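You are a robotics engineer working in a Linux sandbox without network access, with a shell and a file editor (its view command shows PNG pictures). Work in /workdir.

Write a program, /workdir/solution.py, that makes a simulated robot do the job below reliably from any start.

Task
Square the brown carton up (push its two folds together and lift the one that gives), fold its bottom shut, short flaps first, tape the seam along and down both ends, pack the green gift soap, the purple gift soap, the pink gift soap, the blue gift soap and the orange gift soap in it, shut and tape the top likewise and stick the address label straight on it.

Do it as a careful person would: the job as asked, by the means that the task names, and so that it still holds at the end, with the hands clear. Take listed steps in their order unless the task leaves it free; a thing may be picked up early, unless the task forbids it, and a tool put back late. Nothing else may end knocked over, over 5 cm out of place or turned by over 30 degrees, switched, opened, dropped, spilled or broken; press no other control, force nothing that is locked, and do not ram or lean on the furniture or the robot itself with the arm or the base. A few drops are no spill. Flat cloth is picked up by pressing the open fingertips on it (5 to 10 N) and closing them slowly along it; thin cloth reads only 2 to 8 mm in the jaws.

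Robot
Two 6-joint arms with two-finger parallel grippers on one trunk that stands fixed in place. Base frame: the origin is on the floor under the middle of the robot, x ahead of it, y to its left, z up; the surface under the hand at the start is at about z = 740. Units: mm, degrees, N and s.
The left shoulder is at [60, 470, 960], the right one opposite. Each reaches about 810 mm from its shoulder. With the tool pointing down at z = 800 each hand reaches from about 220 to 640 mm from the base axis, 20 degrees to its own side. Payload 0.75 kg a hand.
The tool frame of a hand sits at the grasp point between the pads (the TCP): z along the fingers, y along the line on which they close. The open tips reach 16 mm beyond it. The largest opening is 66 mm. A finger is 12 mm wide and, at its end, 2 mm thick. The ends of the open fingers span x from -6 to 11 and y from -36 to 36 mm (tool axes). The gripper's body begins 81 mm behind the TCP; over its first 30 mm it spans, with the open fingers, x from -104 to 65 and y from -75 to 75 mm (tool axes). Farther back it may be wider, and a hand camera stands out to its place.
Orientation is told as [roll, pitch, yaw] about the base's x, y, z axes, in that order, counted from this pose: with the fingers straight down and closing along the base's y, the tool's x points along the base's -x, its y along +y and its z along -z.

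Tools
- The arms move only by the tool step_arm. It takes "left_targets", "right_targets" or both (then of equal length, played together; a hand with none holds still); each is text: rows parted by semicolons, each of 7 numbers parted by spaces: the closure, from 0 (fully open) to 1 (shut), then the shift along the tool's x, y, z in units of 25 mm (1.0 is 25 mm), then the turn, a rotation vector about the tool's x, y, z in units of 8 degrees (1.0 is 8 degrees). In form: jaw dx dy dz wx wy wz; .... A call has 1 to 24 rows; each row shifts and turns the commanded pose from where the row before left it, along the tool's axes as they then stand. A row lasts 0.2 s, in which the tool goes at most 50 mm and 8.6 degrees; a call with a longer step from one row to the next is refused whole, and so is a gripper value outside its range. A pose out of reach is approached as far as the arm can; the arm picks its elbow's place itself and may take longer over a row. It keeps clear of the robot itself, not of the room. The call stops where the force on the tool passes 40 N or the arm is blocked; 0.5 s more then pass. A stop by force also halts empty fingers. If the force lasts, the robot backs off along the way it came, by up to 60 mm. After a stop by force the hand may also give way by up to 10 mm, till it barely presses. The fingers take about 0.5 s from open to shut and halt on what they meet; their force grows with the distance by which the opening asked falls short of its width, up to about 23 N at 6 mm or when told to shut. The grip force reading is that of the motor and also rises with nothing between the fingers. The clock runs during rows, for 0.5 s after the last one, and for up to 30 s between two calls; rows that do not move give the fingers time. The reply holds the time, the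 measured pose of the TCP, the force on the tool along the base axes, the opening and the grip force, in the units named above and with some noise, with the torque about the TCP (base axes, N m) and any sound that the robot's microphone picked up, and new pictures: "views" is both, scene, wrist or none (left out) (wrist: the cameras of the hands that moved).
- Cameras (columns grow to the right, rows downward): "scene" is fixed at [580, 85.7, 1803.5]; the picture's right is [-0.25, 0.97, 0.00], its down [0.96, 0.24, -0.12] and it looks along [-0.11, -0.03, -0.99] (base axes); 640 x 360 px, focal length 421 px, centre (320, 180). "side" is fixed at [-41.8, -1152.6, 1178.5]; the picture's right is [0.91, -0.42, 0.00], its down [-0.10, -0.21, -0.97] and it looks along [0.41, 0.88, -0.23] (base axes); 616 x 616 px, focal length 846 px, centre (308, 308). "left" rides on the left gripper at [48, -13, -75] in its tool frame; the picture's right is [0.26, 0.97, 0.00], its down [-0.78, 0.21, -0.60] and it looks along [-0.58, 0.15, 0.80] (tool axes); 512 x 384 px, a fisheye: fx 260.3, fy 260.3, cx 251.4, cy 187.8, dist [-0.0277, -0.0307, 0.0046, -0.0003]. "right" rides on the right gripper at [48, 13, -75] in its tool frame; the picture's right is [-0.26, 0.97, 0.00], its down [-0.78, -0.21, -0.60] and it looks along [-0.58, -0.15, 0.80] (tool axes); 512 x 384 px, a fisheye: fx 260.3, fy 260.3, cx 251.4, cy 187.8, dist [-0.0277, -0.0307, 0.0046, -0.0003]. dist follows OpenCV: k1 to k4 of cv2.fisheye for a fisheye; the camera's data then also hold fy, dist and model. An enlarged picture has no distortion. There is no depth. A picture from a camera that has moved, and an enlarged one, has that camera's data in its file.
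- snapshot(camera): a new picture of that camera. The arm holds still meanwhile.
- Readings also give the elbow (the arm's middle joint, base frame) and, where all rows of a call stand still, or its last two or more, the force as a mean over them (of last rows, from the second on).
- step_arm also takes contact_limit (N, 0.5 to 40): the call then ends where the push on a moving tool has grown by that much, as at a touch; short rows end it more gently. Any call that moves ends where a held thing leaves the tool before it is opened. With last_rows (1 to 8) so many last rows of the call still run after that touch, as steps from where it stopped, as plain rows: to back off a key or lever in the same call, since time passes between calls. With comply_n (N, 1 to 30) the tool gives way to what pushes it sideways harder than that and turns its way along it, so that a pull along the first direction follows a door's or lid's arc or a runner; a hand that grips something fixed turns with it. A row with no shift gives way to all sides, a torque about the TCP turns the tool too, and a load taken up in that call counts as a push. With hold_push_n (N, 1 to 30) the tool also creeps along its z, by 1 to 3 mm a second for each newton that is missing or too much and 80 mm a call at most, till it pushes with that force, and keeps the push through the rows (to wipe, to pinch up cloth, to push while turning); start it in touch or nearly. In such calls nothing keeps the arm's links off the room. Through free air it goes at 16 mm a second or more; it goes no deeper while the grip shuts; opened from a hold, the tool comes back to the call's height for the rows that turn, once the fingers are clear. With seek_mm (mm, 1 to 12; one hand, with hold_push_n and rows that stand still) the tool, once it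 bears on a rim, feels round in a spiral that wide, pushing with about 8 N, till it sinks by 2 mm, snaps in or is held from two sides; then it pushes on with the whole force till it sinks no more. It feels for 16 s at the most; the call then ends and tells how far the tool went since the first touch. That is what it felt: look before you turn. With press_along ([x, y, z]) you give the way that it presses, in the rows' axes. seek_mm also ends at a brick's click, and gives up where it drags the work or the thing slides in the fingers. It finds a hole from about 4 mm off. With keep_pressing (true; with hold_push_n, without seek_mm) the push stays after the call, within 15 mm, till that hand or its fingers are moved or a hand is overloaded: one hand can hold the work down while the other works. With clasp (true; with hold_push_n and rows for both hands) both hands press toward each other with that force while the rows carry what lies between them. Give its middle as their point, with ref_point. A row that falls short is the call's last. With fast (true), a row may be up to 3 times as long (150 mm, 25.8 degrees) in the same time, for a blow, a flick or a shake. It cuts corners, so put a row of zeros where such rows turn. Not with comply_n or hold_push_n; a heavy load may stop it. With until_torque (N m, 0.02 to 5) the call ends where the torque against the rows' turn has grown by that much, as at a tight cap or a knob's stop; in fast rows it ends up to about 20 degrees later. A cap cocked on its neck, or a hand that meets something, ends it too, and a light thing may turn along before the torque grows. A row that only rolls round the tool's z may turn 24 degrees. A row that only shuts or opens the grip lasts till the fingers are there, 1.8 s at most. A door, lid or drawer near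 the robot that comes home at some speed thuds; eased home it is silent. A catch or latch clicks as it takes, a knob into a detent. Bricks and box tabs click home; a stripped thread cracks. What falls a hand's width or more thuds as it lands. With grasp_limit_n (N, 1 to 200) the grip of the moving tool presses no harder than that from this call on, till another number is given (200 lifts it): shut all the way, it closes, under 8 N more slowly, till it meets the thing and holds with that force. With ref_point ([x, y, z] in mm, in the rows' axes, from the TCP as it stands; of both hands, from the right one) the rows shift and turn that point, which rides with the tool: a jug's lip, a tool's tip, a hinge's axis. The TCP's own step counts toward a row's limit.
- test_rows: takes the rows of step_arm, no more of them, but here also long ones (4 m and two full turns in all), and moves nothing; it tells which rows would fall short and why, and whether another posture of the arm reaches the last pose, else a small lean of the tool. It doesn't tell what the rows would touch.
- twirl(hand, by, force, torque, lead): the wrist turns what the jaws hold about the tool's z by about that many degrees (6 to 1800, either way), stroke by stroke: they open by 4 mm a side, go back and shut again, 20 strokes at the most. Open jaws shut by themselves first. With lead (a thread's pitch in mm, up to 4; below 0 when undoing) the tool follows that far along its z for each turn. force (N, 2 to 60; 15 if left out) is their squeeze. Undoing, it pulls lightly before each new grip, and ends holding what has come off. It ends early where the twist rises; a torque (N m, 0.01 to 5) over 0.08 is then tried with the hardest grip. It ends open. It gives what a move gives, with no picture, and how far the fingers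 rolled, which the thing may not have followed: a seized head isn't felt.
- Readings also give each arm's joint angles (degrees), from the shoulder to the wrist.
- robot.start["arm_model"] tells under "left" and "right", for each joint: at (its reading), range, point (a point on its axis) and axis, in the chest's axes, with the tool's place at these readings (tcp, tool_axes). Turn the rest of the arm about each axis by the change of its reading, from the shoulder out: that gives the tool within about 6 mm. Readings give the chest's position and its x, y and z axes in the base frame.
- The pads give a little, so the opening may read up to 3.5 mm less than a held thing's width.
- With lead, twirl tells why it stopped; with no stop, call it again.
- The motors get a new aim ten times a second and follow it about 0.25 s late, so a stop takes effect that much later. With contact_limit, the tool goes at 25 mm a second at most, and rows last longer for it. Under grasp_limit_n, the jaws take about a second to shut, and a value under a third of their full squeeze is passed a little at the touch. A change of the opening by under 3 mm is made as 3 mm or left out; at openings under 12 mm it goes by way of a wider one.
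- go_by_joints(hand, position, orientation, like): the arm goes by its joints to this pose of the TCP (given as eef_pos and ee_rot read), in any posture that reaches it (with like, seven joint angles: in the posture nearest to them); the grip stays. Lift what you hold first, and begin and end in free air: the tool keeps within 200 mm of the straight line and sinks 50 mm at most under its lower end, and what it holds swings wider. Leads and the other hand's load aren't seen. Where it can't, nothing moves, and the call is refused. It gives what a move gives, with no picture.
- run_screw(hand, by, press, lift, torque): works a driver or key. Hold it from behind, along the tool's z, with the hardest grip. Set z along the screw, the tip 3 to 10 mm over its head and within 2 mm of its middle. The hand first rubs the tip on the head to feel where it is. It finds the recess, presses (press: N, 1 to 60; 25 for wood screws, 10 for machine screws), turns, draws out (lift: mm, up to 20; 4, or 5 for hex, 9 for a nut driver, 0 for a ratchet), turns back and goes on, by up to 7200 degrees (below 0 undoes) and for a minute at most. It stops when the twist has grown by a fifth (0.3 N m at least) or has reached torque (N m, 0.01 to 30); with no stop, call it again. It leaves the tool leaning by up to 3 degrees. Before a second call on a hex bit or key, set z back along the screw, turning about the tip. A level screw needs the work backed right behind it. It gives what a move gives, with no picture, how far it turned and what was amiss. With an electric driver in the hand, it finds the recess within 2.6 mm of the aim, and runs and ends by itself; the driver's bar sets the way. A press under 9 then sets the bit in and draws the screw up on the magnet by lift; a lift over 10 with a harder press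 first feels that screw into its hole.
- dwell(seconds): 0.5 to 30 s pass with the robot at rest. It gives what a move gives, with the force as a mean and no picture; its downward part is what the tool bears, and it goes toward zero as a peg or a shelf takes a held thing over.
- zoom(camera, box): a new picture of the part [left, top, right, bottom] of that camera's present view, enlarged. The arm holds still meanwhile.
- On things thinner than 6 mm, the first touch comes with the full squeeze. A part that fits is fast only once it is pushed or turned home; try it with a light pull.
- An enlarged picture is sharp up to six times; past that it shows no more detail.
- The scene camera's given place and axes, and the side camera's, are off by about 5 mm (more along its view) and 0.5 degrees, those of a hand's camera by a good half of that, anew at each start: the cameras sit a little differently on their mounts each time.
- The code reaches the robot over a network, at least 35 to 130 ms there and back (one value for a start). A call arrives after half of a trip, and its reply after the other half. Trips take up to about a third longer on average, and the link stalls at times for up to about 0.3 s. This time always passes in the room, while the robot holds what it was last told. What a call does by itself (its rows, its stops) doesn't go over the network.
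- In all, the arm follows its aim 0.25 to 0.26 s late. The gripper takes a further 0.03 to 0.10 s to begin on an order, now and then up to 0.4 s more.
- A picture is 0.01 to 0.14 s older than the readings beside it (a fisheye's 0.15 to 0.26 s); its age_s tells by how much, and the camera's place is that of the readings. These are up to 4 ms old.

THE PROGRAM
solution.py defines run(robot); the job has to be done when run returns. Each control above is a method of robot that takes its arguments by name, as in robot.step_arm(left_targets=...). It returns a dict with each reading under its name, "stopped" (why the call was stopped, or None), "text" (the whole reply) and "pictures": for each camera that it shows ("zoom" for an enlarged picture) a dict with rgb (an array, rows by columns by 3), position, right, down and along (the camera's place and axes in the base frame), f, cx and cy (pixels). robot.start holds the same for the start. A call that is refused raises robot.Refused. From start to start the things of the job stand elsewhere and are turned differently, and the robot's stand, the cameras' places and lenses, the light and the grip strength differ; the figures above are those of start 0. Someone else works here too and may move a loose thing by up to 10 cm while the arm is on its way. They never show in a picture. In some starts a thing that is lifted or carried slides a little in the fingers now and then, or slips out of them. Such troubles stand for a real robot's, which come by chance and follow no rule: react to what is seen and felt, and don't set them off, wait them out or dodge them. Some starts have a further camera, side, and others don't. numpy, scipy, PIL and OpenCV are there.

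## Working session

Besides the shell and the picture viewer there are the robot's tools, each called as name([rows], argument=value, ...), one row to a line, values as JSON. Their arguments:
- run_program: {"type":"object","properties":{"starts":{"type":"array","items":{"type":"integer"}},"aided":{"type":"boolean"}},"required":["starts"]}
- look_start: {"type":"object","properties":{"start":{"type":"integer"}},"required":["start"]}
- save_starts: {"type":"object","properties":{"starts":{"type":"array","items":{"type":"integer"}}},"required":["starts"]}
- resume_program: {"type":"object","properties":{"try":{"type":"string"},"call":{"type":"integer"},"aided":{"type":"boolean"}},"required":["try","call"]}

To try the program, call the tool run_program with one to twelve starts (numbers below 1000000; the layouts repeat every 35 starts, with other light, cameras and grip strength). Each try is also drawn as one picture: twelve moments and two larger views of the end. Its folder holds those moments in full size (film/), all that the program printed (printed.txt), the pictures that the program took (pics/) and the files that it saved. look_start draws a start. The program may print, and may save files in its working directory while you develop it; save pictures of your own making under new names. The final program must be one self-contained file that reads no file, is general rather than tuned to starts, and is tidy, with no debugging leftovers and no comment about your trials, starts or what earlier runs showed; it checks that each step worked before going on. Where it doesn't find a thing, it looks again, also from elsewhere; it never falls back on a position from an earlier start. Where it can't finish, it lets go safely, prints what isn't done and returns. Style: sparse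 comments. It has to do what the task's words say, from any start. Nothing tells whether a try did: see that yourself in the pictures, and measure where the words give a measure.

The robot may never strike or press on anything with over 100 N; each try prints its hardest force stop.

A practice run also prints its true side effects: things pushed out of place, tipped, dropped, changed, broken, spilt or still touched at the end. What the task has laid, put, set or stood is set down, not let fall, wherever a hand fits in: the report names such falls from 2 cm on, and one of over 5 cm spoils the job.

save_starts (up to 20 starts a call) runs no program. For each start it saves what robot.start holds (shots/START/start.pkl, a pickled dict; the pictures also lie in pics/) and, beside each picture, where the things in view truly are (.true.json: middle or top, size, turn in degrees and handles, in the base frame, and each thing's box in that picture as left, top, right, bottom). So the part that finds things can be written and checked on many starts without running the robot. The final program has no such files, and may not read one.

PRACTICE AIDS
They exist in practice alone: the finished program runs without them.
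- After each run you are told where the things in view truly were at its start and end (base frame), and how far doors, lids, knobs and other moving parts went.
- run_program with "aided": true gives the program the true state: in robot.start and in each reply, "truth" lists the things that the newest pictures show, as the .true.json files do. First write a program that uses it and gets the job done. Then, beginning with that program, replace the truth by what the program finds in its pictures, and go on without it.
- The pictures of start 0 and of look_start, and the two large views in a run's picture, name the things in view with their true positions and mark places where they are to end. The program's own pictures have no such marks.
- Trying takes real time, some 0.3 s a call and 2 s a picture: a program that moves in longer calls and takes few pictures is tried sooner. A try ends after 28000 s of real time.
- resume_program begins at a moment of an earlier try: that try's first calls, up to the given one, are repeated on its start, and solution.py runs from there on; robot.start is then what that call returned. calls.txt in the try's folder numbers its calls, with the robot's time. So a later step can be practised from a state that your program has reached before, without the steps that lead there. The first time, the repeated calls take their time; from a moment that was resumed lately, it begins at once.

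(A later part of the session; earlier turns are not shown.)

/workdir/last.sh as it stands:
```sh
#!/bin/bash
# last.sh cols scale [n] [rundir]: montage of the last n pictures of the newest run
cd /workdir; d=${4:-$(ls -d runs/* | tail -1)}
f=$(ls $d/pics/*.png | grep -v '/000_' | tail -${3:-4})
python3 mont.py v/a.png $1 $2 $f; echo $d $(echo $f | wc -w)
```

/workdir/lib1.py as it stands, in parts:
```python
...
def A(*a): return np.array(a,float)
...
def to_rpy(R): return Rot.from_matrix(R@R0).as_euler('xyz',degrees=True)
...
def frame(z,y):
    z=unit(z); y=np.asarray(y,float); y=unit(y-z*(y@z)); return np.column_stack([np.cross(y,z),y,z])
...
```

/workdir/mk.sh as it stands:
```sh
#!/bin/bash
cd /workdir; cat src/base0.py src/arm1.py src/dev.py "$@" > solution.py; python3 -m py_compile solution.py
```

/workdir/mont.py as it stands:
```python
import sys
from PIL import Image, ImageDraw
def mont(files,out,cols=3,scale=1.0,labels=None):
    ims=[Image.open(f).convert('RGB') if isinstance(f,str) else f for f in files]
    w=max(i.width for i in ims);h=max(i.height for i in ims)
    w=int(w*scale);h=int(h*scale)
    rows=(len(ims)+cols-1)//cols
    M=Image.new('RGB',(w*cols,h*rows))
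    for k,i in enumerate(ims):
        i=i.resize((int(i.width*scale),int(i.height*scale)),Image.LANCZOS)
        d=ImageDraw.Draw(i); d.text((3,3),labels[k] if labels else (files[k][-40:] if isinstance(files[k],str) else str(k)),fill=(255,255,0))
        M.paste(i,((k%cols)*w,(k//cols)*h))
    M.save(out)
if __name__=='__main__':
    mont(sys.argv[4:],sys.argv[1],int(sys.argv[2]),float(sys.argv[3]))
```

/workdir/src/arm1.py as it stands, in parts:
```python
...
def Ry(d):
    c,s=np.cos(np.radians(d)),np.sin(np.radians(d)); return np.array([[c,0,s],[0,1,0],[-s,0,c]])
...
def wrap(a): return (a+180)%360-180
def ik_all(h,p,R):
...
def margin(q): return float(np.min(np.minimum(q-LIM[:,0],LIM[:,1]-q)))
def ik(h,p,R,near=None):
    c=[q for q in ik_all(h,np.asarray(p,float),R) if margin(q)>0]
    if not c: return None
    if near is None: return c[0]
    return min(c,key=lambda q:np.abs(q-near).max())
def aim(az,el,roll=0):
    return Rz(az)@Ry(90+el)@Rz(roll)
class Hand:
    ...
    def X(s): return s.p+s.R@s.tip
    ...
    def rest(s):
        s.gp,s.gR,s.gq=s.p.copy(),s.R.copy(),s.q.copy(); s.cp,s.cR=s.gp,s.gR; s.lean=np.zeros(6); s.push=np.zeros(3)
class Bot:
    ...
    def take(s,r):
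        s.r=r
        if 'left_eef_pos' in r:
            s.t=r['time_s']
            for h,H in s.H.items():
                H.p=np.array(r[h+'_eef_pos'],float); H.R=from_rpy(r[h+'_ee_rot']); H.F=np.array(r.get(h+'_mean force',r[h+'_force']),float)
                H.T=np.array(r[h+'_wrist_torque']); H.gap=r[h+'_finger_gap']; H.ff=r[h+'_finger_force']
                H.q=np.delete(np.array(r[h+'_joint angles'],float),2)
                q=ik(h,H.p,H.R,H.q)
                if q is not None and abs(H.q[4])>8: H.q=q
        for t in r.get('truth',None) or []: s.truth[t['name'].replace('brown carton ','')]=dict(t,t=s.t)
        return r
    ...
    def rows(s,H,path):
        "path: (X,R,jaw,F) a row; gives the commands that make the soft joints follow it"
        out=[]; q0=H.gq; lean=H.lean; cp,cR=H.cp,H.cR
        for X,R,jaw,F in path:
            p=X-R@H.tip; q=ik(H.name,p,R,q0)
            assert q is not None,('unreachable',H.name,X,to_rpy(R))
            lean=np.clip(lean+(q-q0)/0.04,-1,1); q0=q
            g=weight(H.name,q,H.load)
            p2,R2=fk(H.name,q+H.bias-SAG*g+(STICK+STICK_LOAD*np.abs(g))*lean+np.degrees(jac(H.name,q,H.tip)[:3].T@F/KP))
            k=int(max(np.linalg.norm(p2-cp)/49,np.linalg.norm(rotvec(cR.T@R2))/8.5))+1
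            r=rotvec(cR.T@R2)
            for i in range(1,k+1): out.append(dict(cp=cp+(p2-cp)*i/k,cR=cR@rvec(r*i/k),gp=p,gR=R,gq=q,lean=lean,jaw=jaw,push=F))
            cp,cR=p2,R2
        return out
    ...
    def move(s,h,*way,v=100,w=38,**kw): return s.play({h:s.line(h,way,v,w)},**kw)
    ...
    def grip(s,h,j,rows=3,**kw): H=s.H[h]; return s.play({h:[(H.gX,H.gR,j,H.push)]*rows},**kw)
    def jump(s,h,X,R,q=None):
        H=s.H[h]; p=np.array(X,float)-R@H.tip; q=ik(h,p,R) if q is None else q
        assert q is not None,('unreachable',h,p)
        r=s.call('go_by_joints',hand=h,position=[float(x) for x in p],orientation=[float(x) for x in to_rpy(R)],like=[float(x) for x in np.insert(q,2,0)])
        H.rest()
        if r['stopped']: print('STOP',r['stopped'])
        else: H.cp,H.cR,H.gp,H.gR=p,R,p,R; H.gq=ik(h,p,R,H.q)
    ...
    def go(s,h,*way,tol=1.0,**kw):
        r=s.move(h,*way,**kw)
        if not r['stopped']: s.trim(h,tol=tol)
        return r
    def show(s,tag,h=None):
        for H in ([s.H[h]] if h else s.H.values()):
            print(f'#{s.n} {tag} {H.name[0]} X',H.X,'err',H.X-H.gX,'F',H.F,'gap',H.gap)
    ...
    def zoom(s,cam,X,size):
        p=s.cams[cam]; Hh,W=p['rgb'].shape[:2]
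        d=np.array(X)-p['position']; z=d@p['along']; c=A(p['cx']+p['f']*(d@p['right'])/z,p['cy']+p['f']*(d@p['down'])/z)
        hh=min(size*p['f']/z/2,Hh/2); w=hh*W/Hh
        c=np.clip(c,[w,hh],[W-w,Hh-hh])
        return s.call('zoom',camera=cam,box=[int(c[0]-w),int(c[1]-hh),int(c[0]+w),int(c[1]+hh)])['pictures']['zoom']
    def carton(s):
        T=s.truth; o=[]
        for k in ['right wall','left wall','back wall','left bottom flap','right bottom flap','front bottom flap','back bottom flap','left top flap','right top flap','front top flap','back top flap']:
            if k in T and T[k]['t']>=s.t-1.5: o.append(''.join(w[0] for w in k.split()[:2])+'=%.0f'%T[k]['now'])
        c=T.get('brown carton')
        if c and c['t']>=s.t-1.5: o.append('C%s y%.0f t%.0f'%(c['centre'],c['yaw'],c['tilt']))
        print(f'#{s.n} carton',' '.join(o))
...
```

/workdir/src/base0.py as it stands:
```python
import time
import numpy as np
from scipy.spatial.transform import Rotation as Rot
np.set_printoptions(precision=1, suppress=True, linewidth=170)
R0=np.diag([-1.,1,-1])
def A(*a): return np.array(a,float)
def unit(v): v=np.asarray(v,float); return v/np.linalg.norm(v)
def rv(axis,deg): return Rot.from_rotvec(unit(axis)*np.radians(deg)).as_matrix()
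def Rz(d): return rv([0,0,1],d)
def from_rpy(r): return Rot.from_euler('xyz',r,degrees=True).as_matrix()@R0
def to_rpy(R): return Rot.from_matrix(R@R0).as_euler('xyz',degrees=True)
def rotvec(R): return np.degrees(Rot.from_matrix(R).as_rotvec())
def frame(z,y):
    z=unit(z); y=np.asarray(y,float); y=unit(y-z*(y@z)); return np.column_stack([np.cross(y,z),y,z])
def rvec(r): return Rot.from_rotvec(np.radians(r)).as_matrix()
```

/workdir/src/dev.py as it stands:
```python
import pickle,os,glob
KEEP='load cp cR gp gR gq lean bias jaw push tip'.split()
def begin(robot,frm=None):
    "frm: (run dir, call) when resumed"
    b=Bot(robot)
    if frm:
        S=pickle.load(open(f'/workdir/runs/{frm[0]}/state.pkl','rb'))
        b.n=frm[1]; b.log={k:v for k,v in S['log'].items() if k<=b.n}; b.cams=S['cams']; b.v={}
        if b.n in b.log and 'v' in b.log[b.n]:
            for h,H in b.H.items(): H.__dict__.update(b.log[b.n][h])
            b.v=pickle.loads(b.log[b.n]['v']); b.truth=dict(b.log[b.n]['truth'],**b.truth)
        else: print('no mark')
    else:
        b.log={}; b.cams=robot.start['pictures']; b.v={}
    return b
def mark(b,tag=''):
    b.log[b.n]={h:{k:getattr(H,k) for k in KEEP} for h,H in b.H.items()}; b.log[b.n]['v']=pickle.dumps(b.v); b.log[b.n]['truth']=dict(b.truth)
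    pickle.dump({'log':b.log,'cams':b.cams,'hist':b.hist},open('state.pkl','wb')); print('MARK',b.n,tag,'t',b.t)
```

```bash
cd /workdir && python3 - <<'E'
s=open('src/arm1.py').read()
s=s.replace("""            assert q is not None,('unreachable',H.name,X,to_rpy(R))
""","""            assert q is not None,('unreachable',H.name,X,to_rpy(R))
            assert np.abs(q-q0).max()<60,('branch',H.name,q0,q)
""")
s=s.replace("if q is not None and abs(H.q[4])>8: H.q=q","if q is not None and abs(H.q[4])>8 and np.abs(q-H.q).max()<5: H.q=q")
open('src/arm1.py','w').write(s)
E
cat > src/e2.py <<'E'
def run(robot):
    b=begin(robot,('032_start20',68)); b.R.rest()
    C=A(470,65,740)
    def look(tag):
        b.zoom('side',C+[-30,-50,90],480); b.carton(); b.show(tag)
    b.move('right',(b.R.gX+[0,0,1],)) if 0 else 0
    RR=frame(aim(88,60)[:,2],A(0,0,1)); d=A(0,1,0); K=A(412,-183,740)
    b.jump('right',K+[0,-15,130],RR); print(b.R.q)
    b.go('right',(K-d*15+[0,0,20],),v=60); b.go('right',(K-d*15+[0,0,4.5],),v=15); b.show('dn','right')
    b.move('left',(A(374,43,742.5),None,None,[0,0,-10]),v=15); b.show('down','left')
    p0=K+[0,0,4.5]
    b.move('right',(p0,),(None,None,None,[0,3,0]),v=15); b.show('in','right'); mark(b)
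    p0=b.R.X.copy()
    def arc(t): return (p0+A(0,150*(np.cos(np.radians(2))-np.cos(np.radians(t))),150*(np.sin(np.radians(t))-np.sin(np.radians(2)))),)
    t0=2
    for t1 in (10,25,45,60,75,90):
        b.move('right',*[arc(t) for t in np.linspace(t0,t1,5)[1:]],v=30); t0=t1
        look(t1); mark(b)
E
./mk.sh src/e2.py
```

```text
(no output)
```

resume_program(try="032_start20", call=68, aided=true)

```text
start 20: the program ran to its end; ended at 98 s after 20 calls; force stops 0; side effects: parcel right bottom is still touched; parcel front bottom is still touched; picture: runs/033_start20/film.png
truly, at the start (base frame, mm): brown carton middle [478.0, 74.0, 742.0], turned -85.0 degrees; green gift soap middle [615.0, 306.0, 764.0], turned 100.0 degrees; brown carton inside top [438.0, 70.0, 818.0], turned -85.0 degrees; purple gift soap middle [602.0, 415.0, 764.0], turned 93.0 degrees; pink gift soap middle [531.0, 296.0, 764.0], turned 95.0 degrees; blue gift soap middle [517.0, 405.0, 764.0], turned 102.0 degrees; orange gift soap middle [440.0, 340.0, 764.0], turned 99.0 degrees; address label middle [372.0, -438.0, 824.0], turned -89.0 degrees; brown carton back bottom flap middle [408.0, -83.0, 751.0], turned to 0.0 degrees (shut 90.0, open 0.0); brown carton right bottom flap middle [415.0, -118.0, 744.0], turned to -0.0 degrees (shut 90.0, open 0.0); brown carton front bottom flap middle [394.0, 66.0, 742.0], turned to 0.0 degrees (shut 90.0, open 0.0); brown carton back wall middle [491.0, -76.0, 751.0], turned to 178.0 degrees (shut 90.0, open 0.0); brown carton left bottom flap middle [395.0, 101.0, 748.0], turned to 0.0 degrees (shut 90.0, open 0.0); brown carton right wall middle [495.0, -111.0, 744.0], turned to 2.0 degrees (shut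 90.0, open 0.0); soap board middle [524.0, 351.0, 744.0], turned 97.0 degrees; brown carton left wall middle [474.0, 109.0, 748.0], turned to 2.0 degrees (shut 90.0, open 0.0)
truly, at the end (base frame, mm): brown carton middle [503.0, 75.0, 742.0], turned -90.0 degrees; green gift soap middle [615.0, 306.0, 764.0], turned 100.0 degrees; brown carton inside top [464.0, 75.0, 819.0], turned -90.0 degrees; purple gift soap middle [602.0, 415.0, 764.0], turned 93.0 degrees; pink gift soap middle [531.0, 296.0, 764.0], turned 95.0 degrees; blue gift soap middle [517.0, 405.0, 764.0], turned 102.0 degrees; orange gift soap middle [440.0, 340.0, 764.0], turned 99.0 degrees; address label middle [372.0, -438.0, 824.0], turned -89.0 degrees; brown carton front bottom flap middle [420.0, 75.0, 742.0], turned to -0.0 degrees (shut 90.0, open 0.0); brown carton back bottom flap middle [420.0, 85.0, 896.0], turned to -0.7 degrees (shut 90.0, open 0.0); brown carton right bottom flap middle [423.0, -30.0, 818.0], turned to 3.4 degrees (shut 90.0, open 0.0); brown carton back wall middle [503.0, 84.0, 895.0], turned to 86.4 degrees (shut 90.0, open 0.0); brown carton right wall middle [503.0, -32.0, 819.0], turned to 93.6 degrees (shut 90.0, open 0.0); brown carton left bottom flap middle [424.0, 192.0, 818.0], turned to 0.4 degrees (shut 90.0, open 0.0); brown carton left wall middle [504.0, 191.0, 818.0], turned to 93.6 degrees (shut 90.0, open 0.0); brown carton back top flap middle [587.0, 84.0, 895.0], turned to 0.1 degrees (shut 90.0, open 0.0)
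truly, parts that move: brown carton back bottom flap turns from 90 (shut) to 0 (open) degrees: 0 at the start, -0.7 to 0 on the way, -0.7 at the end; brown carton right bottom flap turns from 90 (shut) to 0 (open) degrees: -0 at the start, -0.1 to 3.4 on the way, 3.4 at the end; brown carton front bottom flap turns from 90 (shut) to 0 (open) degrees: 0 at the start, -0.1 to 0 on the way, -0 at the end; brown carton back wall turns from 90 (shut) to 0 (open) degrees: 178 at the start, 86.4 to 178 on the way, 86.4 at the end; brown carton left bottom flap turns from 90 (shut) to 0 (open) degrees: 0 at the start, 0 to 0.4 on the way, 0.4 at the end; brown carton right wall turns from 90 (shut) to 0 (open) degrees: 2 at the start, 2 to 93.6 on the way, 93.6 at the end; brown carton left wall turns from 90 (shut) to 0 (open) degrees: 2 at the start, 2 to 93.6 on the way, 93.6 at the end; brown carton front top flap turns from 90 (shut) to 0 (open) degrees: 0 at the start, 0 to 0 on the way, 0 at the end
[ 29.   18.3 105.4  35.2  47.9   9. ]
#74 dn r X [ 412.7 -197.4  744.6] err [0.7 0.6 0.1] F [ 0.   0.3 -7. ] gap 65.9
#75 down l X [373.8  43.5 743. ] err [-0.2  0.5  0.5] F [-2.9  3.1  9.2] gap 0.0
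#76 in r X [ 412.  -180.8  744.4] err [-0.   2.2 -0.1] F [-3.1 -5.2  4.4] gap 65.9
MARK 76  t 83.7
#78 carton rw=9 lw=9 bw=171 lb=0 rb=1 fb=-0 bb=-1 rt=-0 C[503.0, 74.0, 742.0] y-91 t0
#78 10 l X [373.8  43.4 743. ] err [-0.2  0.4  0.5] F [-3.6  3.   9.2] gap 0.0
#78 10 r X [ 411.9 -178.7  763.9] err [-0.1 -0.1 -1.4] F [ 1.4 -1.4 -9.6] gap 65.9
MARK 78  t 85.1
#80 carton rw=24 lw=24 bw=156 lb=0 rb=2 fb=-0 bb=-1 rt=-0
#80 25 l X [374.2  43.4 743.1] err [0.2 0.4 0.6] F [-2.   3.5  8.7] gap 0.0
#80 25 r X [ 412.6 -168.2  800.6] err [ 0.6 -1.4 -2. ] F [ 0.9 -4.6 -8.3] gap 65.9
MARK 80  t 87.4
#82 carton rw=45 lw=45 bw=135 lb=0 rb=3 fb=-0 bb=-1 rt=-0 bt=0 C[503.0, 75.0, 742.0] y-90 t0
#82 45 l X [374.2  43.3 743.1] err [0.2 0.3 0.6] F [-1.6  5.9  8. ] gap 0.0
#82 45 r X [ 412.3 -136.   845.2] err [ 0.3  0.9 -0.1] F [ 2.9 -1.1 -7.5] gap 65.9
MARK 82  t 90.5
#84 carton rw=62 lw=62 bw=118 lb=0 rb=3 fb=-0 bb=-1 rt=-0 C[503.0, 75.0, 742.0] y-90 t0
#84 60 l X [374.2  43.3 743.1] err [0.2 0.3 0.6] F [-2.7  6.3  8.4] gap 0.0
#84 60 r X [ 411.5 -102.5  870.2] err [-0.5  3.3  1.1] F [-8.6 -9.3 -0.4] gap 65.9
MARK 84  t 92.8
#86 carton rw=77 lw=77 bw=103 lb=0 rb=3 fb=-0 bb=-1 rt=-0 C[503.0, 75.0, 743.0] y-90 t0
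#86 75 l X [374.2  43.3 743.1] err [0.2 0.3 0.6] F [-2.7  6.4  9. ] gap 0.0
#86 75 r X [410.2 -66.9 884.8] err [-1.8  2.8  0.7] F [ -8.9 -10.4   0.1] gap 65.9
MARK 86  t 95.1
#88 carton rw=94 lw=94 bw=86 lb=0 rb=3 fb=-0 bb=-1 bt=0 C[503.0, 75.0, 742.0] y-90 t0
#88 90 l X [374.2  43.3 743.1] err [0.2 0.3 0.6] F [-2.1  5.4  8.6] gap 0.0
#88 90 r X [408.2 -26.5 890.5] err [-3.8  4.3  1.3] F [ -9.7 -11.2  -1. ] gap 65.9
MARK 88  t 97.4
```

```bash
cd /workdir && ./last.sh 3 .7 6
```

```text
runs/033_start20 6
```

View /workdir/v/a.png

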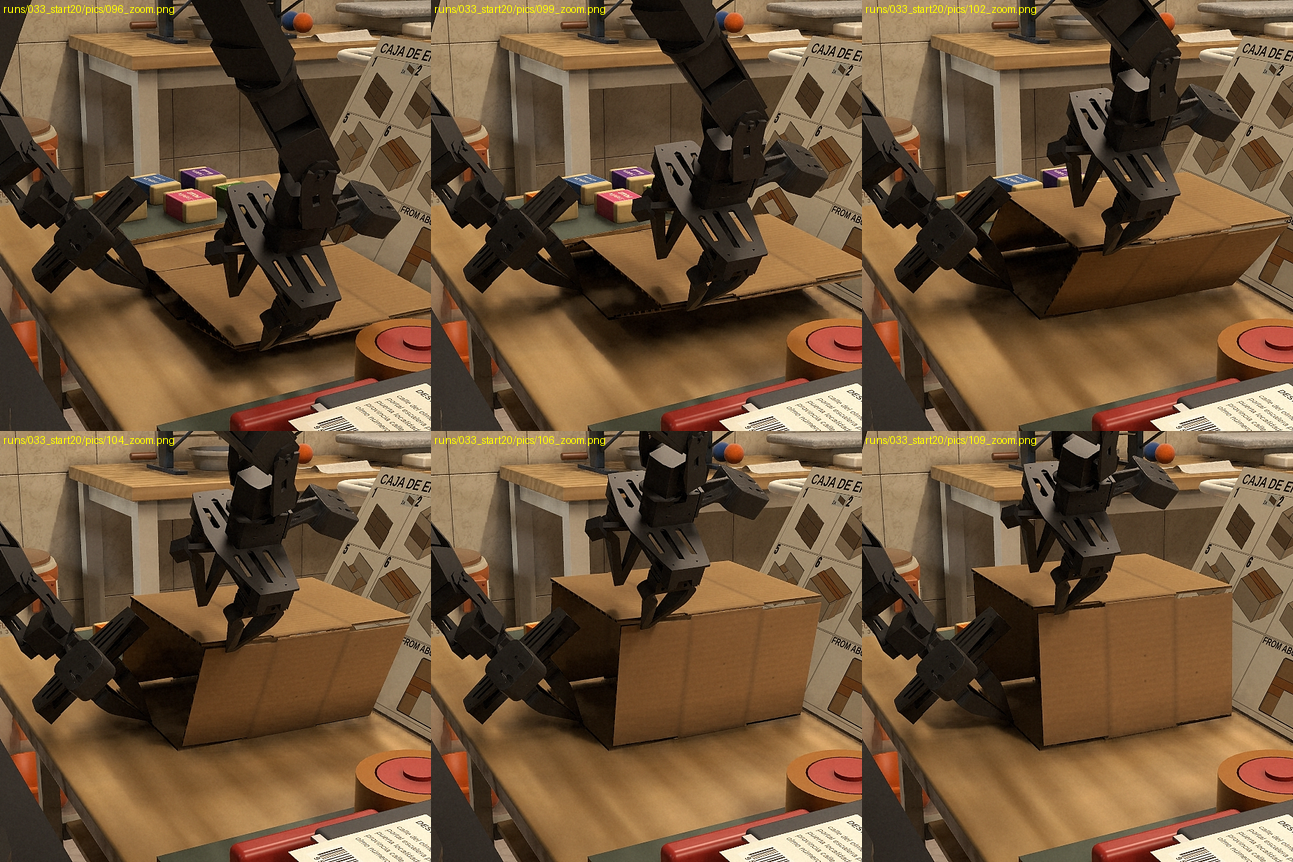

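```bash
cd /workdir
cat > src/e2.py <<'E'
def run(robot):
    b=begin(robot,('033_start20',88))
    C=A(470,65,740)
    def look(tag):
        b.zoom('side',C+[-30,-20,90],480); b.carton(); b.show(tag,'right')
    Aa=A(412,-35,743.5)
    def arc(t,r=138): t=np.radians(t); return (Aa+A(0,-r*np.cos(t)-4*np.sin(t),r*np.sin(t)-4*np.cos(t)),)
    b.move('right',(None,None,None,[0,0,0]))
    t0=90
    for t1 in (80,65,50,100,85,65,115,95,75,130,105,85):
        b.move('right',*[arc(t,148 if t1==80 and t>85 else 138) for t in np.linspace(t0,t1,8)[1:]],v=60); t0=t1
        b.grip('right',0,rows=5); look(t1); mark(b)
E
./mk.sh src/e2.py
```

```text
(no output)
```

resume_program(try="033_start20", call=88, aided=true)

```text
start 20: the program ran to its end; ended at 148 s after 37 calls; force stops 0; side effects: parcel right bottom is still touched; parcel front bottom is still touched; picture: runs/034_start20/film.png
truly, at the start (base frame, mm): brown carton middle [478.0, 74.0, 742.0], turned -85.0 degrees; green gift soap middle [615.0, 306.0, 764.0], turned 100.0 degrees; brown carton inside top [438.0, 70.0, 818.0], turned -85.0 degrees; purple gift soap middle [602.0, 415.0, 764.0], turned 93.0 degrees; pink gift soap middle [531.0, 296.0, 764.0], turned 95.0 degrees; blue gift soap middle [517.0, 405.0, 764.0], turned 102.0 degrees; orange gift soap middle [440.0, 340.0, 764.0], turned 99.0 degrees; address label middle [372.0, -438.0, 824.0], turned -89.0 degrees; brown carton back bottom flap middle [408.0, -83.0, 751.0], turned to 0.0 degrees (shut 90.0, open 0.0); brown carton right bottom flap middle [415.0, -118.0, 744.0], turned to -0.0 degrees (shut 90.0, open 0.0); brown carton front bottom flap middle [394.0, 66.0, 742.0], turned to 0.0 degrees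 (shut 90.0, open 0.0); brown carton back wall middle [491.0, -76.0, 751.0], turned to 178.0 degrees (shut 90.0, open 0.0); brown carton left bottom flap middle [395.0, 101.0, 748.0], turned to 0.0 degrees (shut 90.0, open 0.0); brown carton right wall middle [495.0, -111.0, 744.0], turned to 2.0 degrees (shut 90.0, open 0.0); soap board middle [524.0, 351.0, 744.0], turned 97.0 degrees; brown carton left wall middle [474.0, 109.0, 748.0], turned to 2.0 degrees (shut 90.0, open 0.0)
truly, at the end (base frame, mm): brown carton middle [504.0, 75.0, 742.0], turned -90.0 degrees; green gift soap middle [615.0, 306.0, 764.0], turned 100.0 degrees; brown carton inside top [464.0, 75.0, 819.0], turned -90.0 degrees; purple gift soap middle [602.0, 415.0, 764.0], turned 93.0 degrees; pink gift soap middle [531.0, 296.0, 764.0], turned 95.0 degrees; blue gift soap middle [517.0, 405.0, 764.0], turned 102.0 degrees; orange gift soap middle [440.0, 340.0, 764.0], turned 99.0 degrees; address label middle [372.0, -438.0, 824.0], turned -89.0 degrees; brown carton front bottom flap middle [420.0, 75.0, 742.0], turned to -0.0 degrees (shut 90.0, open 0.0); brown carton back bottom flap middle [420.0, 59.0, 895.0], turned to -0.7 degrees (shut 90.0, open 0.0); brown carton right bottom flap middle [424.0, -43.0, 818.0], turned to 1.6 degrees (shut 90.0, open 0.0); brown carton back wall middle [504.0, 59.0, 895.0], turned to 96.2 degrees (shut 90.0, open 0.0); brown carton right wall middle [503.0, -45.0, 818.0], turned to 83.8 degrees (shut 90.0, open 0.0); brown carton left bottom flap middle [424.0, 179.0, 818.0], turned to 0.4 degrees (shut 90.0, open 0.0); brown carton left wall middle [504.0, 179.0, 818.0], turned to 83.8 degrees (shut 90.0, open 0.0); brown carton right top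 flap middle [583.0, -45.0, 818.0], turned to -0.0 degrees (shut 90.0, open 0.0)
truly, parts that move: brown carton back bottom flap turns from 90 (shut) to 0 (open) degrees: 0 at the start, -0.7 to 0 on the way, -0.7 at the end; brown carton right bottom flap turns from 90 (shut) to 0 (open) degrees: -0 at the start, -0 to 3.5 on the way, 1.6 at the end; brown carton front bottom flap turns from 90 (shut) to 0 (open) degrees: 0 at the start, -0.1 to 0 on the way, -0 at the end; brown carton back wall turns from 90 (shut) to 0 (open) degrees: 178 at the start, 51.8 to 178 on the way, 96.2 at the end; brown carton left bottom flap turns from 90 (shut) to 0 (open) degrees: 0 at the start, 0 to 0.4 on the way, 0.4 at the end; brown carton right wall turns from 90 (shut) to 0 (open) degrees: 2 at the start, 2 to 128.2 on the way, 83.8 at the end; brown carton left wall turns from 90 (shut) to 0 (open) degrees: 2 at the start, 2 to 93.6 on the way, 83.8 at the end; brown carton back top flap turns from 90 (shut) to 0 (open) degrees: 0.1 at the start, 0.1 to 0.1 on the way, 0.1 at the end
#92 carton rw=78 lw=78 bw=102 lb=0 rb=3 fb=-0 bb=-1 rt=-0 C[504.0, 75.0, 742.0] y-90 t0
#92 80 r X [414.5 -63.5 878.5] err [ 2.5 -0.6 -0.2] F [11.5 10.7 -4. ] gap 65.9
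MARK 92  t 102.5
#95 carton rw=63 lw=63 bw=117 lb=0 rb=2 fb=-0 bb=-1 rt=-0 C[504.0, 75.0, 742.0] y-90 t0
#95 65 r X [413.3 -98.  866.1] err [ 1.3 -1.  -0.7] F [10.2  8.2 -3.6] gap 65.9
MARK 95  t 106.2
#98 carton rw=49 lw=49 bw=131 lb=0 rb=2 fb=-0 bb=-1 rt=-0 C[504.0, 75.0, 742.0] y-90 t0
#98 50 r X [ 413.3 -127.1  845.8] err [ 1.3 -0.3 -0.8] F [11.1  8.2 -4.1] gap 65.9
MARK 98  t 110.0
#101 carton rw=98 bw=82 lb=0 rb=2 fb=-0 bb=-1 rt=-0 bt=0 C[504.0, 75.0, 742.0] y-90 t0
#101 100 r X [415.4 -17.6 880.5] err [ 3.4 -2.6  0.4] F [-10.7 -12.2  -0.5] gap 65.9
MARK 101  t 115.1
#104 carton rw=83 lw=83 bw=97 lb=0 rb=2 fb=-0 bb=-1 rt=-0 C[504.0, 75.0, 742.0] y-90 t0
#104 85 r X [413.7 -53.4 879. ] err [ 1.7 -2.4 -1.7] F [12.7 11.7 -2.9] gap 65.9
MARK 104  t 118.8
#107 carton rw=63 lw=63 bw=117 lb=0 rb=2 fb=-0 bb=-1 rt=-0 C[504.0, 75.0, 742.0] y-90 t0
#107 65 r X [413.5 -97.9 865.7] err [ 1.5 -0.9 -1.1] F [11.9  9.6 -3.5] gap 65.9
MARK 107  t 122.5
#110 carton rw=113 bw=67 lb=0 rb=2 fb=-0 bb=-1 rt=-0 bt=0 C[504.0, 75.0, 742.0] y-90 t0
#110 115 r X [415.5  17.4 871.4] err [ 3.5 -2.3  1.2] F [-11.1 -14.1  -0.1] gap 65.9
MARK 110  t 127.7
#113 carton rw=94 bw=86 lb=0 rb=2 fb=-0 bb=-1 rt=-0 bt=0 C[504.0, 75.0, 742.0] y-90 t0
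#113 95 r X [413.9 -27.5 881.4] err [ 1.9 -0.5  0. ] F [12.9 13.2 -1.7] gap 65.9
MARK 113  t 131.3
#116 carton rw=74 lw=74 bw=106 lb=0 rb=2 fb=-0 bb=-1 rt=-0 C[504.0, 75.0, 742.0] y-90 t0
#116 75 r X [413.2 -75.3 875.8] err [ 1.2 -0.7 -0. ] F [11.8 10.8 -2.8] gap 65.9
MARK 116  t 135.0
#119 carton rw=128 bw=52 lb=0 rb=2 fb=-0 bb=-1 rt=-0 bt=0 C[504.0, 75.0, 742.0] y-90 t0
#119 130 r X [416.8  47.1 852.8] err [ 4.8 -3.6  1. ] F [-11.8 -15.9   0.3] gap 65.9
MARK 119  t 140.1
#122 carton rw=104 bw=76 lb=0 rb=2 fb=-0 bb=-1 rt=-0 bt=0 C[504.0, 75.0, 742.0] y-90 t0
#122 105 r X [413.4  -3.5 877.9] err [ 1.4 -0.4  0.1] F [13.7 14.8 -1.8] gap 65.9
MARK 122  t 143.8
#125 carton rw=84 lw=84 bw=96 lb=0 rb=2 fb=-0 bb=-1 rt=-0 C[504.0, 75.0, 742.0] y-90 t0
#125 85 r X [413.3 -51.5 880.7] err [ 1.3 -0.5  0.1] F [12.7 12.2 -2. ] gap 65.9
MARK 125  t 147.6
```

```bash
cd /workdir && ./last.sh 4 .5 12
```

```text
runs/034_start20 12
```

View /workdir/v/a.png

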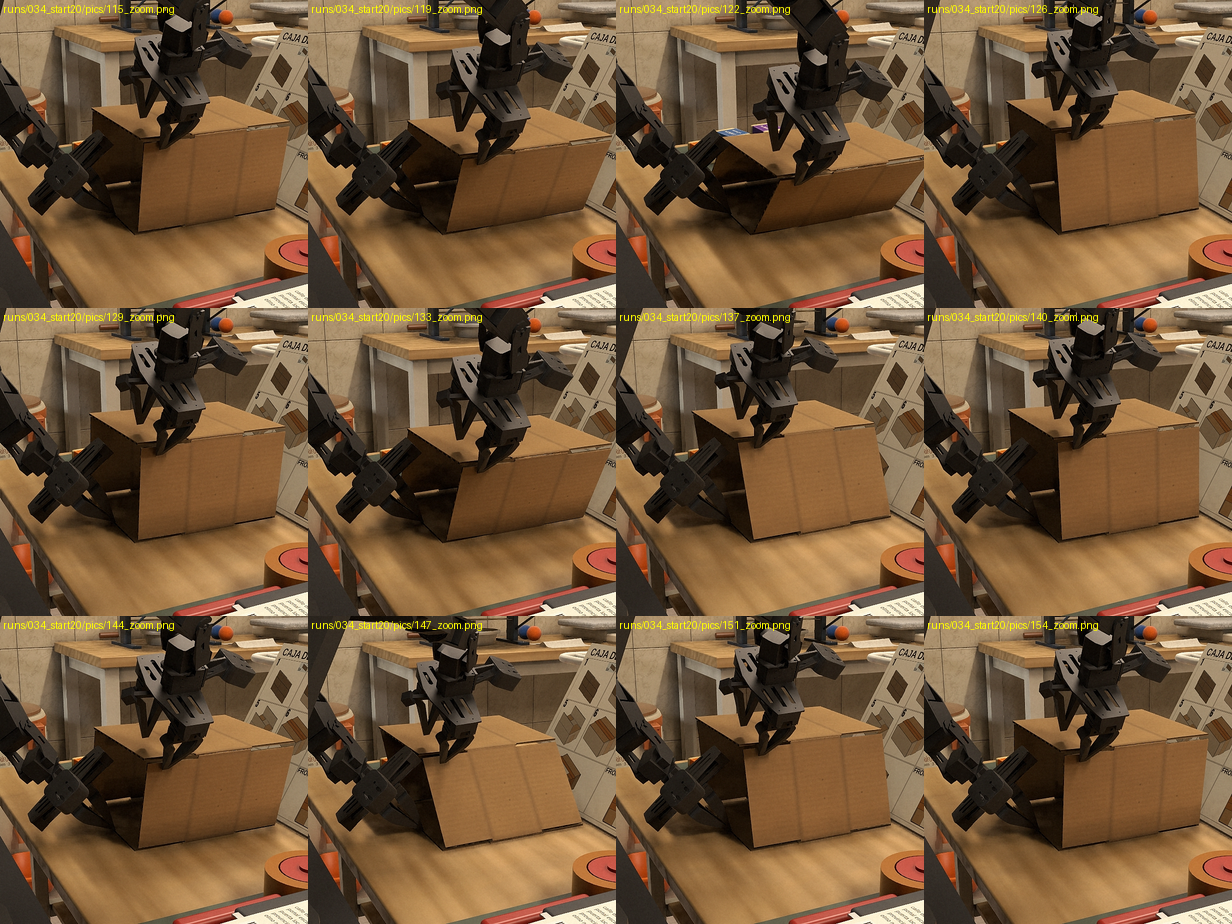

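```bash
cd /workdir && cat > src/e2.py <<'E'
def run(robot):
    b=begin(robot,('034_start20',125))
    C=A(470,65,740)
    def look(tag):
        b.zoom('side',C+[-30,-20,90],480); b.carton()
    Aa=A(412,-35,743.5)
    def arc(t,r=138): t=np.radians(t); return (Aa+A(0,-r*np.cos(t)-4*np.sin(t),r*np.sin(t)-4*np.cos(t)),)
    t0=85
    for t1 in (65,45,25,145,100,70,40,160,110,80,50):
        b.move('right',*[arc(t,138) for t in np.linspace(t0,t1,12)[1:]],v=80); t0=t1
        b.grip('right',0,rows=5); look(t1); mark(b,t1)
E
./mk.sh src/e2.py
```

```text
(no output)
```

resume_program(try="034_start20", call=125, aided=true)

```text
start 20: the program ran to its end; ended at 202 s after 33 calls; force stops 0; side effects: none; picture: runs/035_start20/film.png
truly, at the start (base frame, mm): brown carton middle [478.0, 74.0, 742.0], turned -85.0 degrees; green gift soap middle [615.0, 306.0, 764.0], turned 100.0 degrees; brown carton inside top [438.0, 70.0, 818.0], turned -85.0 degrees; purple gift soap middle [602.0, 415.0, 764.0], turned 93.0 degrees; pink gift soap middle [531.0, 296.0, 764.0], turned 95.0 degrees; blue gift soap middle [517.0, 405.0, 764.0], turned 102.0 degrees; orange gift soap middle [440.0, 340.0, 764.0], turned 99.0 degrees; address label middle [372.0, -438.0, 824.0], turned -89.0 degrees; brown carton back bottom flap middle [408.0, -83.0, 751.0], turned to 0.0 degrees (shut 90.0, open 0.0); brown carton right bottom flap middle [415.0, -118.0, 744.0], turned to -0.0 degrees (shut 90.0, open 0.0); brown carton front bottom flap middle [394.0, 66.0, 742.0], turned to 0.0 degrees (shut 90.0, open 0.0); brown carton back wall middle [491.0, -76.0, 751.0], turned to 178.0 degrees (shut 90.0, open 0.0); brown carton left bottom flap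 middle [395.0, 101.0, 748.0], turned to 0.0 degrees (shut 90.0, open 0.0); brown carton right wall middle [495.0, -111.0, 744.0], turned to 2.0 degrees (shut 90.0, open 0.0); soap board middle [524.0, 351.0, 744.0], turned 97.0 degrees; brown carton left wall middle [474.0, 109.0, 748.0], turned to 2.0 degrees (shut 90.0, open 0.0)
truly, at the end (base frame, mm): brown carton middle [514.0, 119.0, 743.0], turned -90.0 degrees; green gift soap middle [615.0, 307.0, 764.0], turned 100.0 degrees; brown carton inside top [475.0, 118.0, 820.0], turned -90.0 degrees; purple gift soap middle [602.0, 416.0, 764.0], turned 93.0 degrees; pink gift soap middle [532.0, 306.0, 764.0], turned 93.0 degrees; blue gift soap middle [518.0, 406.0, 764.0], turned 102.0 degrees; orange gift soap middle [440.0, 341.0, 764.0], turned 99.0 degrees; address label middle [372.0, -438.0, 824.0], turned -89.0 degrees; brown carton front bottom flap middle [431.0, 119.0, 743.0], turned to 0.7 degrees (shut 90.0, open 0.0); brown carton right bottom flap middle [435.0, 8.0, 818.0], turned to 1.4 degrees (shut 90.0, open 0.0); brown carton right wall middle [515.0, 7.0, 819.0], turned to 90.5 degrees (shut 90.0, open 0.0); brown carton back bottom flap middle [430.0, 119.0, 896.0], turned to 1.0 degrees (shut 90.0, open 0.0); brown carton left bottom flap middle [434.0, 230.0, 821.0], turned to 1.0 degrees (shut 90.0, open 0.0); brown carton back wall middle [514.0, 119.0, 897.0], turned to 89.5 degrees (shut 90.0, open 0.0); brown carton right top flap middle [595.0, 7.0, 819.0], turned to -0.0 degrees (shut 90.0, open 0.0); red tape gun middle [457.0, -314.0, 778.0], turned 1.0 degrees
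truly, parts that move: brown carton back bottom flap turns from 90 (shut) to 0 (open) degrees: 0 at the start, -1.8 to 7.1 on the way, 1 at the end; brown carton right bottom flap turns from 90 (shut) to 0 (open) degrees: -0 at the start, -1.6 to 6.2 on the way, 1.4 at the end; brown carton front bottom flap turns from 90 (shut) to 0 (open) degrees: 0 at the start, -2.9 to 0.7 on the way, 0.7 at the end; brown carton back wall turns from 90 (shut) to 0 (open) degrees: 178 at the start, 45 to 178 on the way, 89.5 at the end; brown carton left bottom flap turns from 90 (shut) to 0 (open) degrees: 0 at the start, 0 to 4.9 on the way, 1 at the end; brown carton right wall turns from 90 (shut) to 0 (open) degrees: 2 at the start, 2 to 135 on the way, 90.5 at the end; brown carton left wall turns from 90 (shut) to 0 (open) degrees: 2 at the start, 2 to 135 on the way, 90.5 at the end; brown carton back top flap turns from 90 (shut) to 0 (open) degrees: 0.1 at the start, 0.1 to 0.1 on the way, 0.1 at the end
#128 carton rw=74 lw=74 bw=106 lb=0 rb=2 fb=-0 bb=-1 rt=-0 C[504.0, 75.0, 742.0] y-90 t0
MARK 128 65 t 152.1
#131 carton rw=62 lw=62 bw=118 lb=0 rb=-1 fb=-0 bb=7 rt=-0 C[504.0, 75.0, 742.0] y-90 t0
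MARK 131 45 t 156.6
#134 carton rw=34 lw=34 bw=146 lb=0 rb=-2 fb=0 bb=3 rt=-0 C[504.0, 76.0, 742.0] y-90 t0
MARK 134 25 t 161.1
#137 carton rw=135 lw=135 bw=45 lb=0 rb=4 fb=-1 bb=2 rt=-0 C[511.0, 91.0, 742.0] y-87 t0
MARK 137 145 t 167.9
#140 carton rw=91 bw=89 lb=0 rb=2 fb=0 bb=2 rt=-0 bt=0 C[506.0, 94.0, 742.0] y-90 t0
MARK 140 100 t 172.4
#143 carton rw=86 lw=86 bw=94 lb=0 rb=2 fb=0 bb=2 rt=-0 C[506.0, 94.0, 742.0] y-90 t0
MARK 143 70 t 176.9
#146 carton rw=86 lw=86 bw=94 lb=0 rb=2 fb=0 bb=2 rt=-0 C[506.0, 94.0, 742.0] y-90 t0
MARK 146 40 t 181.4
#149 carton rw=135 lw=135 bw=45 lb=5 rb=6 fb=-3 bb=-2 rt=-0 C[525.0, 117.0, 743.0] y-91 t1
MARK 149 160 t 188.1
#152 carton rw=92 bw=88 lb=1 rb=1 fb=1 bb=1 rt=-0 bt=0 C[514.0, 119.0, 743.0] y-90 t1
MARK 152 110 t 192.6
#155 carton rw=90 lw=90 bw=90 lb=1 rb=1 fb=1 bb=1 rt=-0 C[514.0, 119.0, 743.0] y-90 t1
MARK 155 80 t 197.1
#158 carton rw=90 bw=90 lb=1 rb=1 fb=1 bb=1 rt=-0 C[514.0, 119.0, 743.0] y-90 t1
MARK 158 50 t 201.6
```

```bash
cd /workdir && ./last.sh 4 .5 11
```

```text
runs/035_start20 11
```

View /workdir/v/a.png

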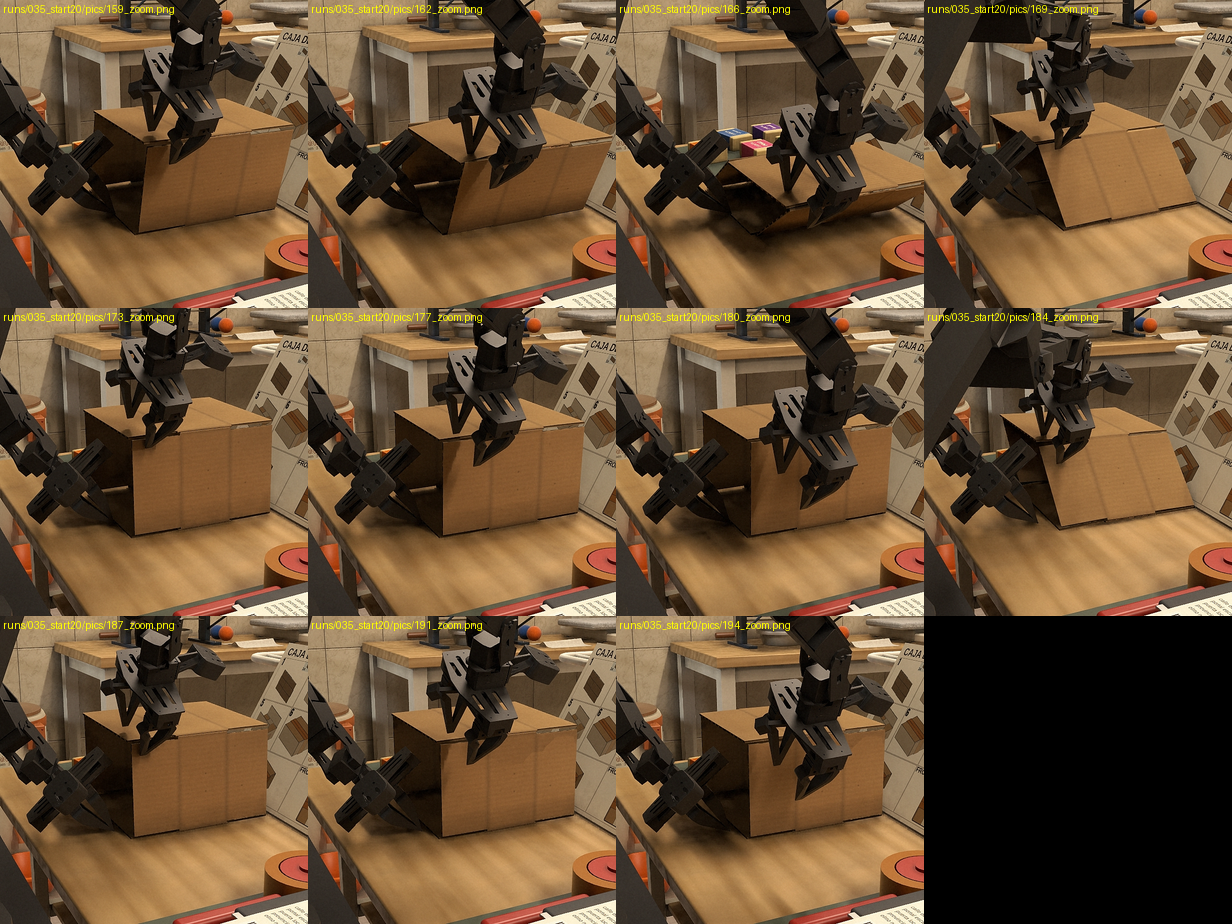

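```bash
cd /workdir
cat >> src/arm1.py <<'E'
def track(h,poses,tip,q):
    out=[]
    for X,R in poses:
        c=ik_all(h,X-R@tip,R)
        if not c: return None
        q2=min(c,key=lambda k:np.abs(wrap(k-q)).max()); q=q+wrap(q2-q); out.append(q)
    return np.array(out)
def branches(h,poses,tip):
    X,R=poses[0]; out=[]
    for q in ik_all(h,X-R@tip,R):
        T=track(h,poses,tip,q)
        if T is not None: out.append((min(min(margin(k) for k in T),2*np.abs(T[:,4]).min()),T))
    return sorted(out,key=lambda t:-t[0])
E
cat src/base0.py src/arm1.py > lib1.py; cat > t1.py <<'E'
from lib1 import *
for az in (20,35,50):
 for roll in (90,-90):
  R=aim(az,0,roll); P0=A(408,45,897); P1=A(345,-50,965)
  poses=[(P0+(P1-P0)*t+[0,0,60*np.sin(np.pi*t)],Ry(90*t)@R) for t in np.linspace(0,1,10)]
  for m,T in branches('right',poses,A(0,0,0)): print(az,roll,round(m),T[0],T[-1])
E
python3 t1.py
```

```text
20 90 -19 [ 70.3  48.9  86.9  59.2 -63.5  53.2] [ 51.   20.3  82.7 194.1 -61.9 -44.1]
20 90 -49 [  70.3   48.9   86.9 -120.8   63.5 -126.8] [  51.    20.3   82.7   14.1   61.9 -224.1]
20 -90 21 [  70.3   48.9   86.9 -120.8   63.5   53.2] [ 51.   20.3  82.7  14.1  61.9 -44.1]
20 -90 -49 [  70.3   48.9   86.9   59.2  -63.5 -126.8] [  51.    20.3   82.7  194.1  -61.9 -224.1]
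35 90 -37 [ 65.3  44.6  96.7  36.8 -57.4  68. ] [ 47.   15.2  95.3 212.2 -47.2 -60.6]
35 90 -66 [  65.3   44.6   96.7 -143.2   57.4 -112. ] [  47.    15.2   95.3   32.2   47.2 -240.6]
35 -90 25 [  65.3   44.6   96.7 -143.2   57.4   68. ] [ 47.   15.2  95.3  32.2  47.2 -60.6]
35 -90 -66 [  65.3   44.6   96.7   36.8  -57.4 -112. ] [  47.    15.2   95.3  212.2  -47.2 -240.6]
50 90 -96 [ 58.8  42.7 101.4  10.8 -54.6  83.7] [  43.1   13.4  105.5 -119.1  -39.8  271.4]
50 90 -128 [  58.8   42.7  101.4 -169.2   54.6  -96.3] [  43.1   13.4  105.5 -299.1   39.8   91.4]
50 -90 15 [ 58.8  42.7 101.4  10.8 -54.6 -96.3] [  43.1   13.4  105.5 -119.1  -39.8   91.4]
50 -90 -128 [  58.8   42.7  101.4 -169.2   54.6   83.7] [  43.1   13.4  105.5 -299.1   39.8  271.4]
```

```bash
cd /workdir && tail -18 src/arm1.py | head -5 && cat > src/e2.py <<'E'
def run(robot):
    b=begin(robot,('035_start20',146)); H=b.R
    C=A(470,65,740)
    def look(tag):
        b.zoom('side',C+[-50,-20,130],560); b.carton(); b.show(tag,'right')
    b.move('left',(b.L.gX+[-20,0,25],None,None,[0,0,0])); b.move('left',(A(330,330,950),))
    b.move('right',(H.gX+[-20,-20,130],))
    H.tip=A(0,0,0)
    R=aim(25,0,-90); P0=A(410,45,896); P1=A(345,-50,972); d=R[:,2]
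    poses=[(P0+(P1-P0)*t+[0,0,50*np.sin(np.pi*t)],Ry(90*t)@R) for t in np.linspace(0,1,13)]
    m,T=branches('right',[(P0-d*60,R)]+poses,H.tip)[0]; print(m,T[0],T[-1])
    b.jump('right',P0-d*70+[0,0,40],R,ik('right',P0-d*70+[0,0,40],R,T[0])); b.grip('right',.4)
    b.go('right',(P0-d*60,)); b.go('right',(P0,),v=60); look('at')
    b.grip('right',1,rows=5); H.load=.09; look('shut'); mark(b)
    b.move('right',(P0+[-15,0,25],)); look('lift')
    b.move('right',*poses[2:7]); look('half')
    b.move('right',*poses[7:]); look('up'); mark(b)
    b.move('right',(P1+[0,0,-14],),v=20); look('down'); mark(b)
E
./mk.sh src/e2.py
```

```text
            q0=q
        return out
    def swing(s,h,X,R,**kw):
        H=s.H[h]; q=ik(h,np.array(X,float)-R@H.tip,R,H.gq); assert q is not None,('unreachable',h,X)
        return s.play({h:s.arc(h,q,**kw)})
```

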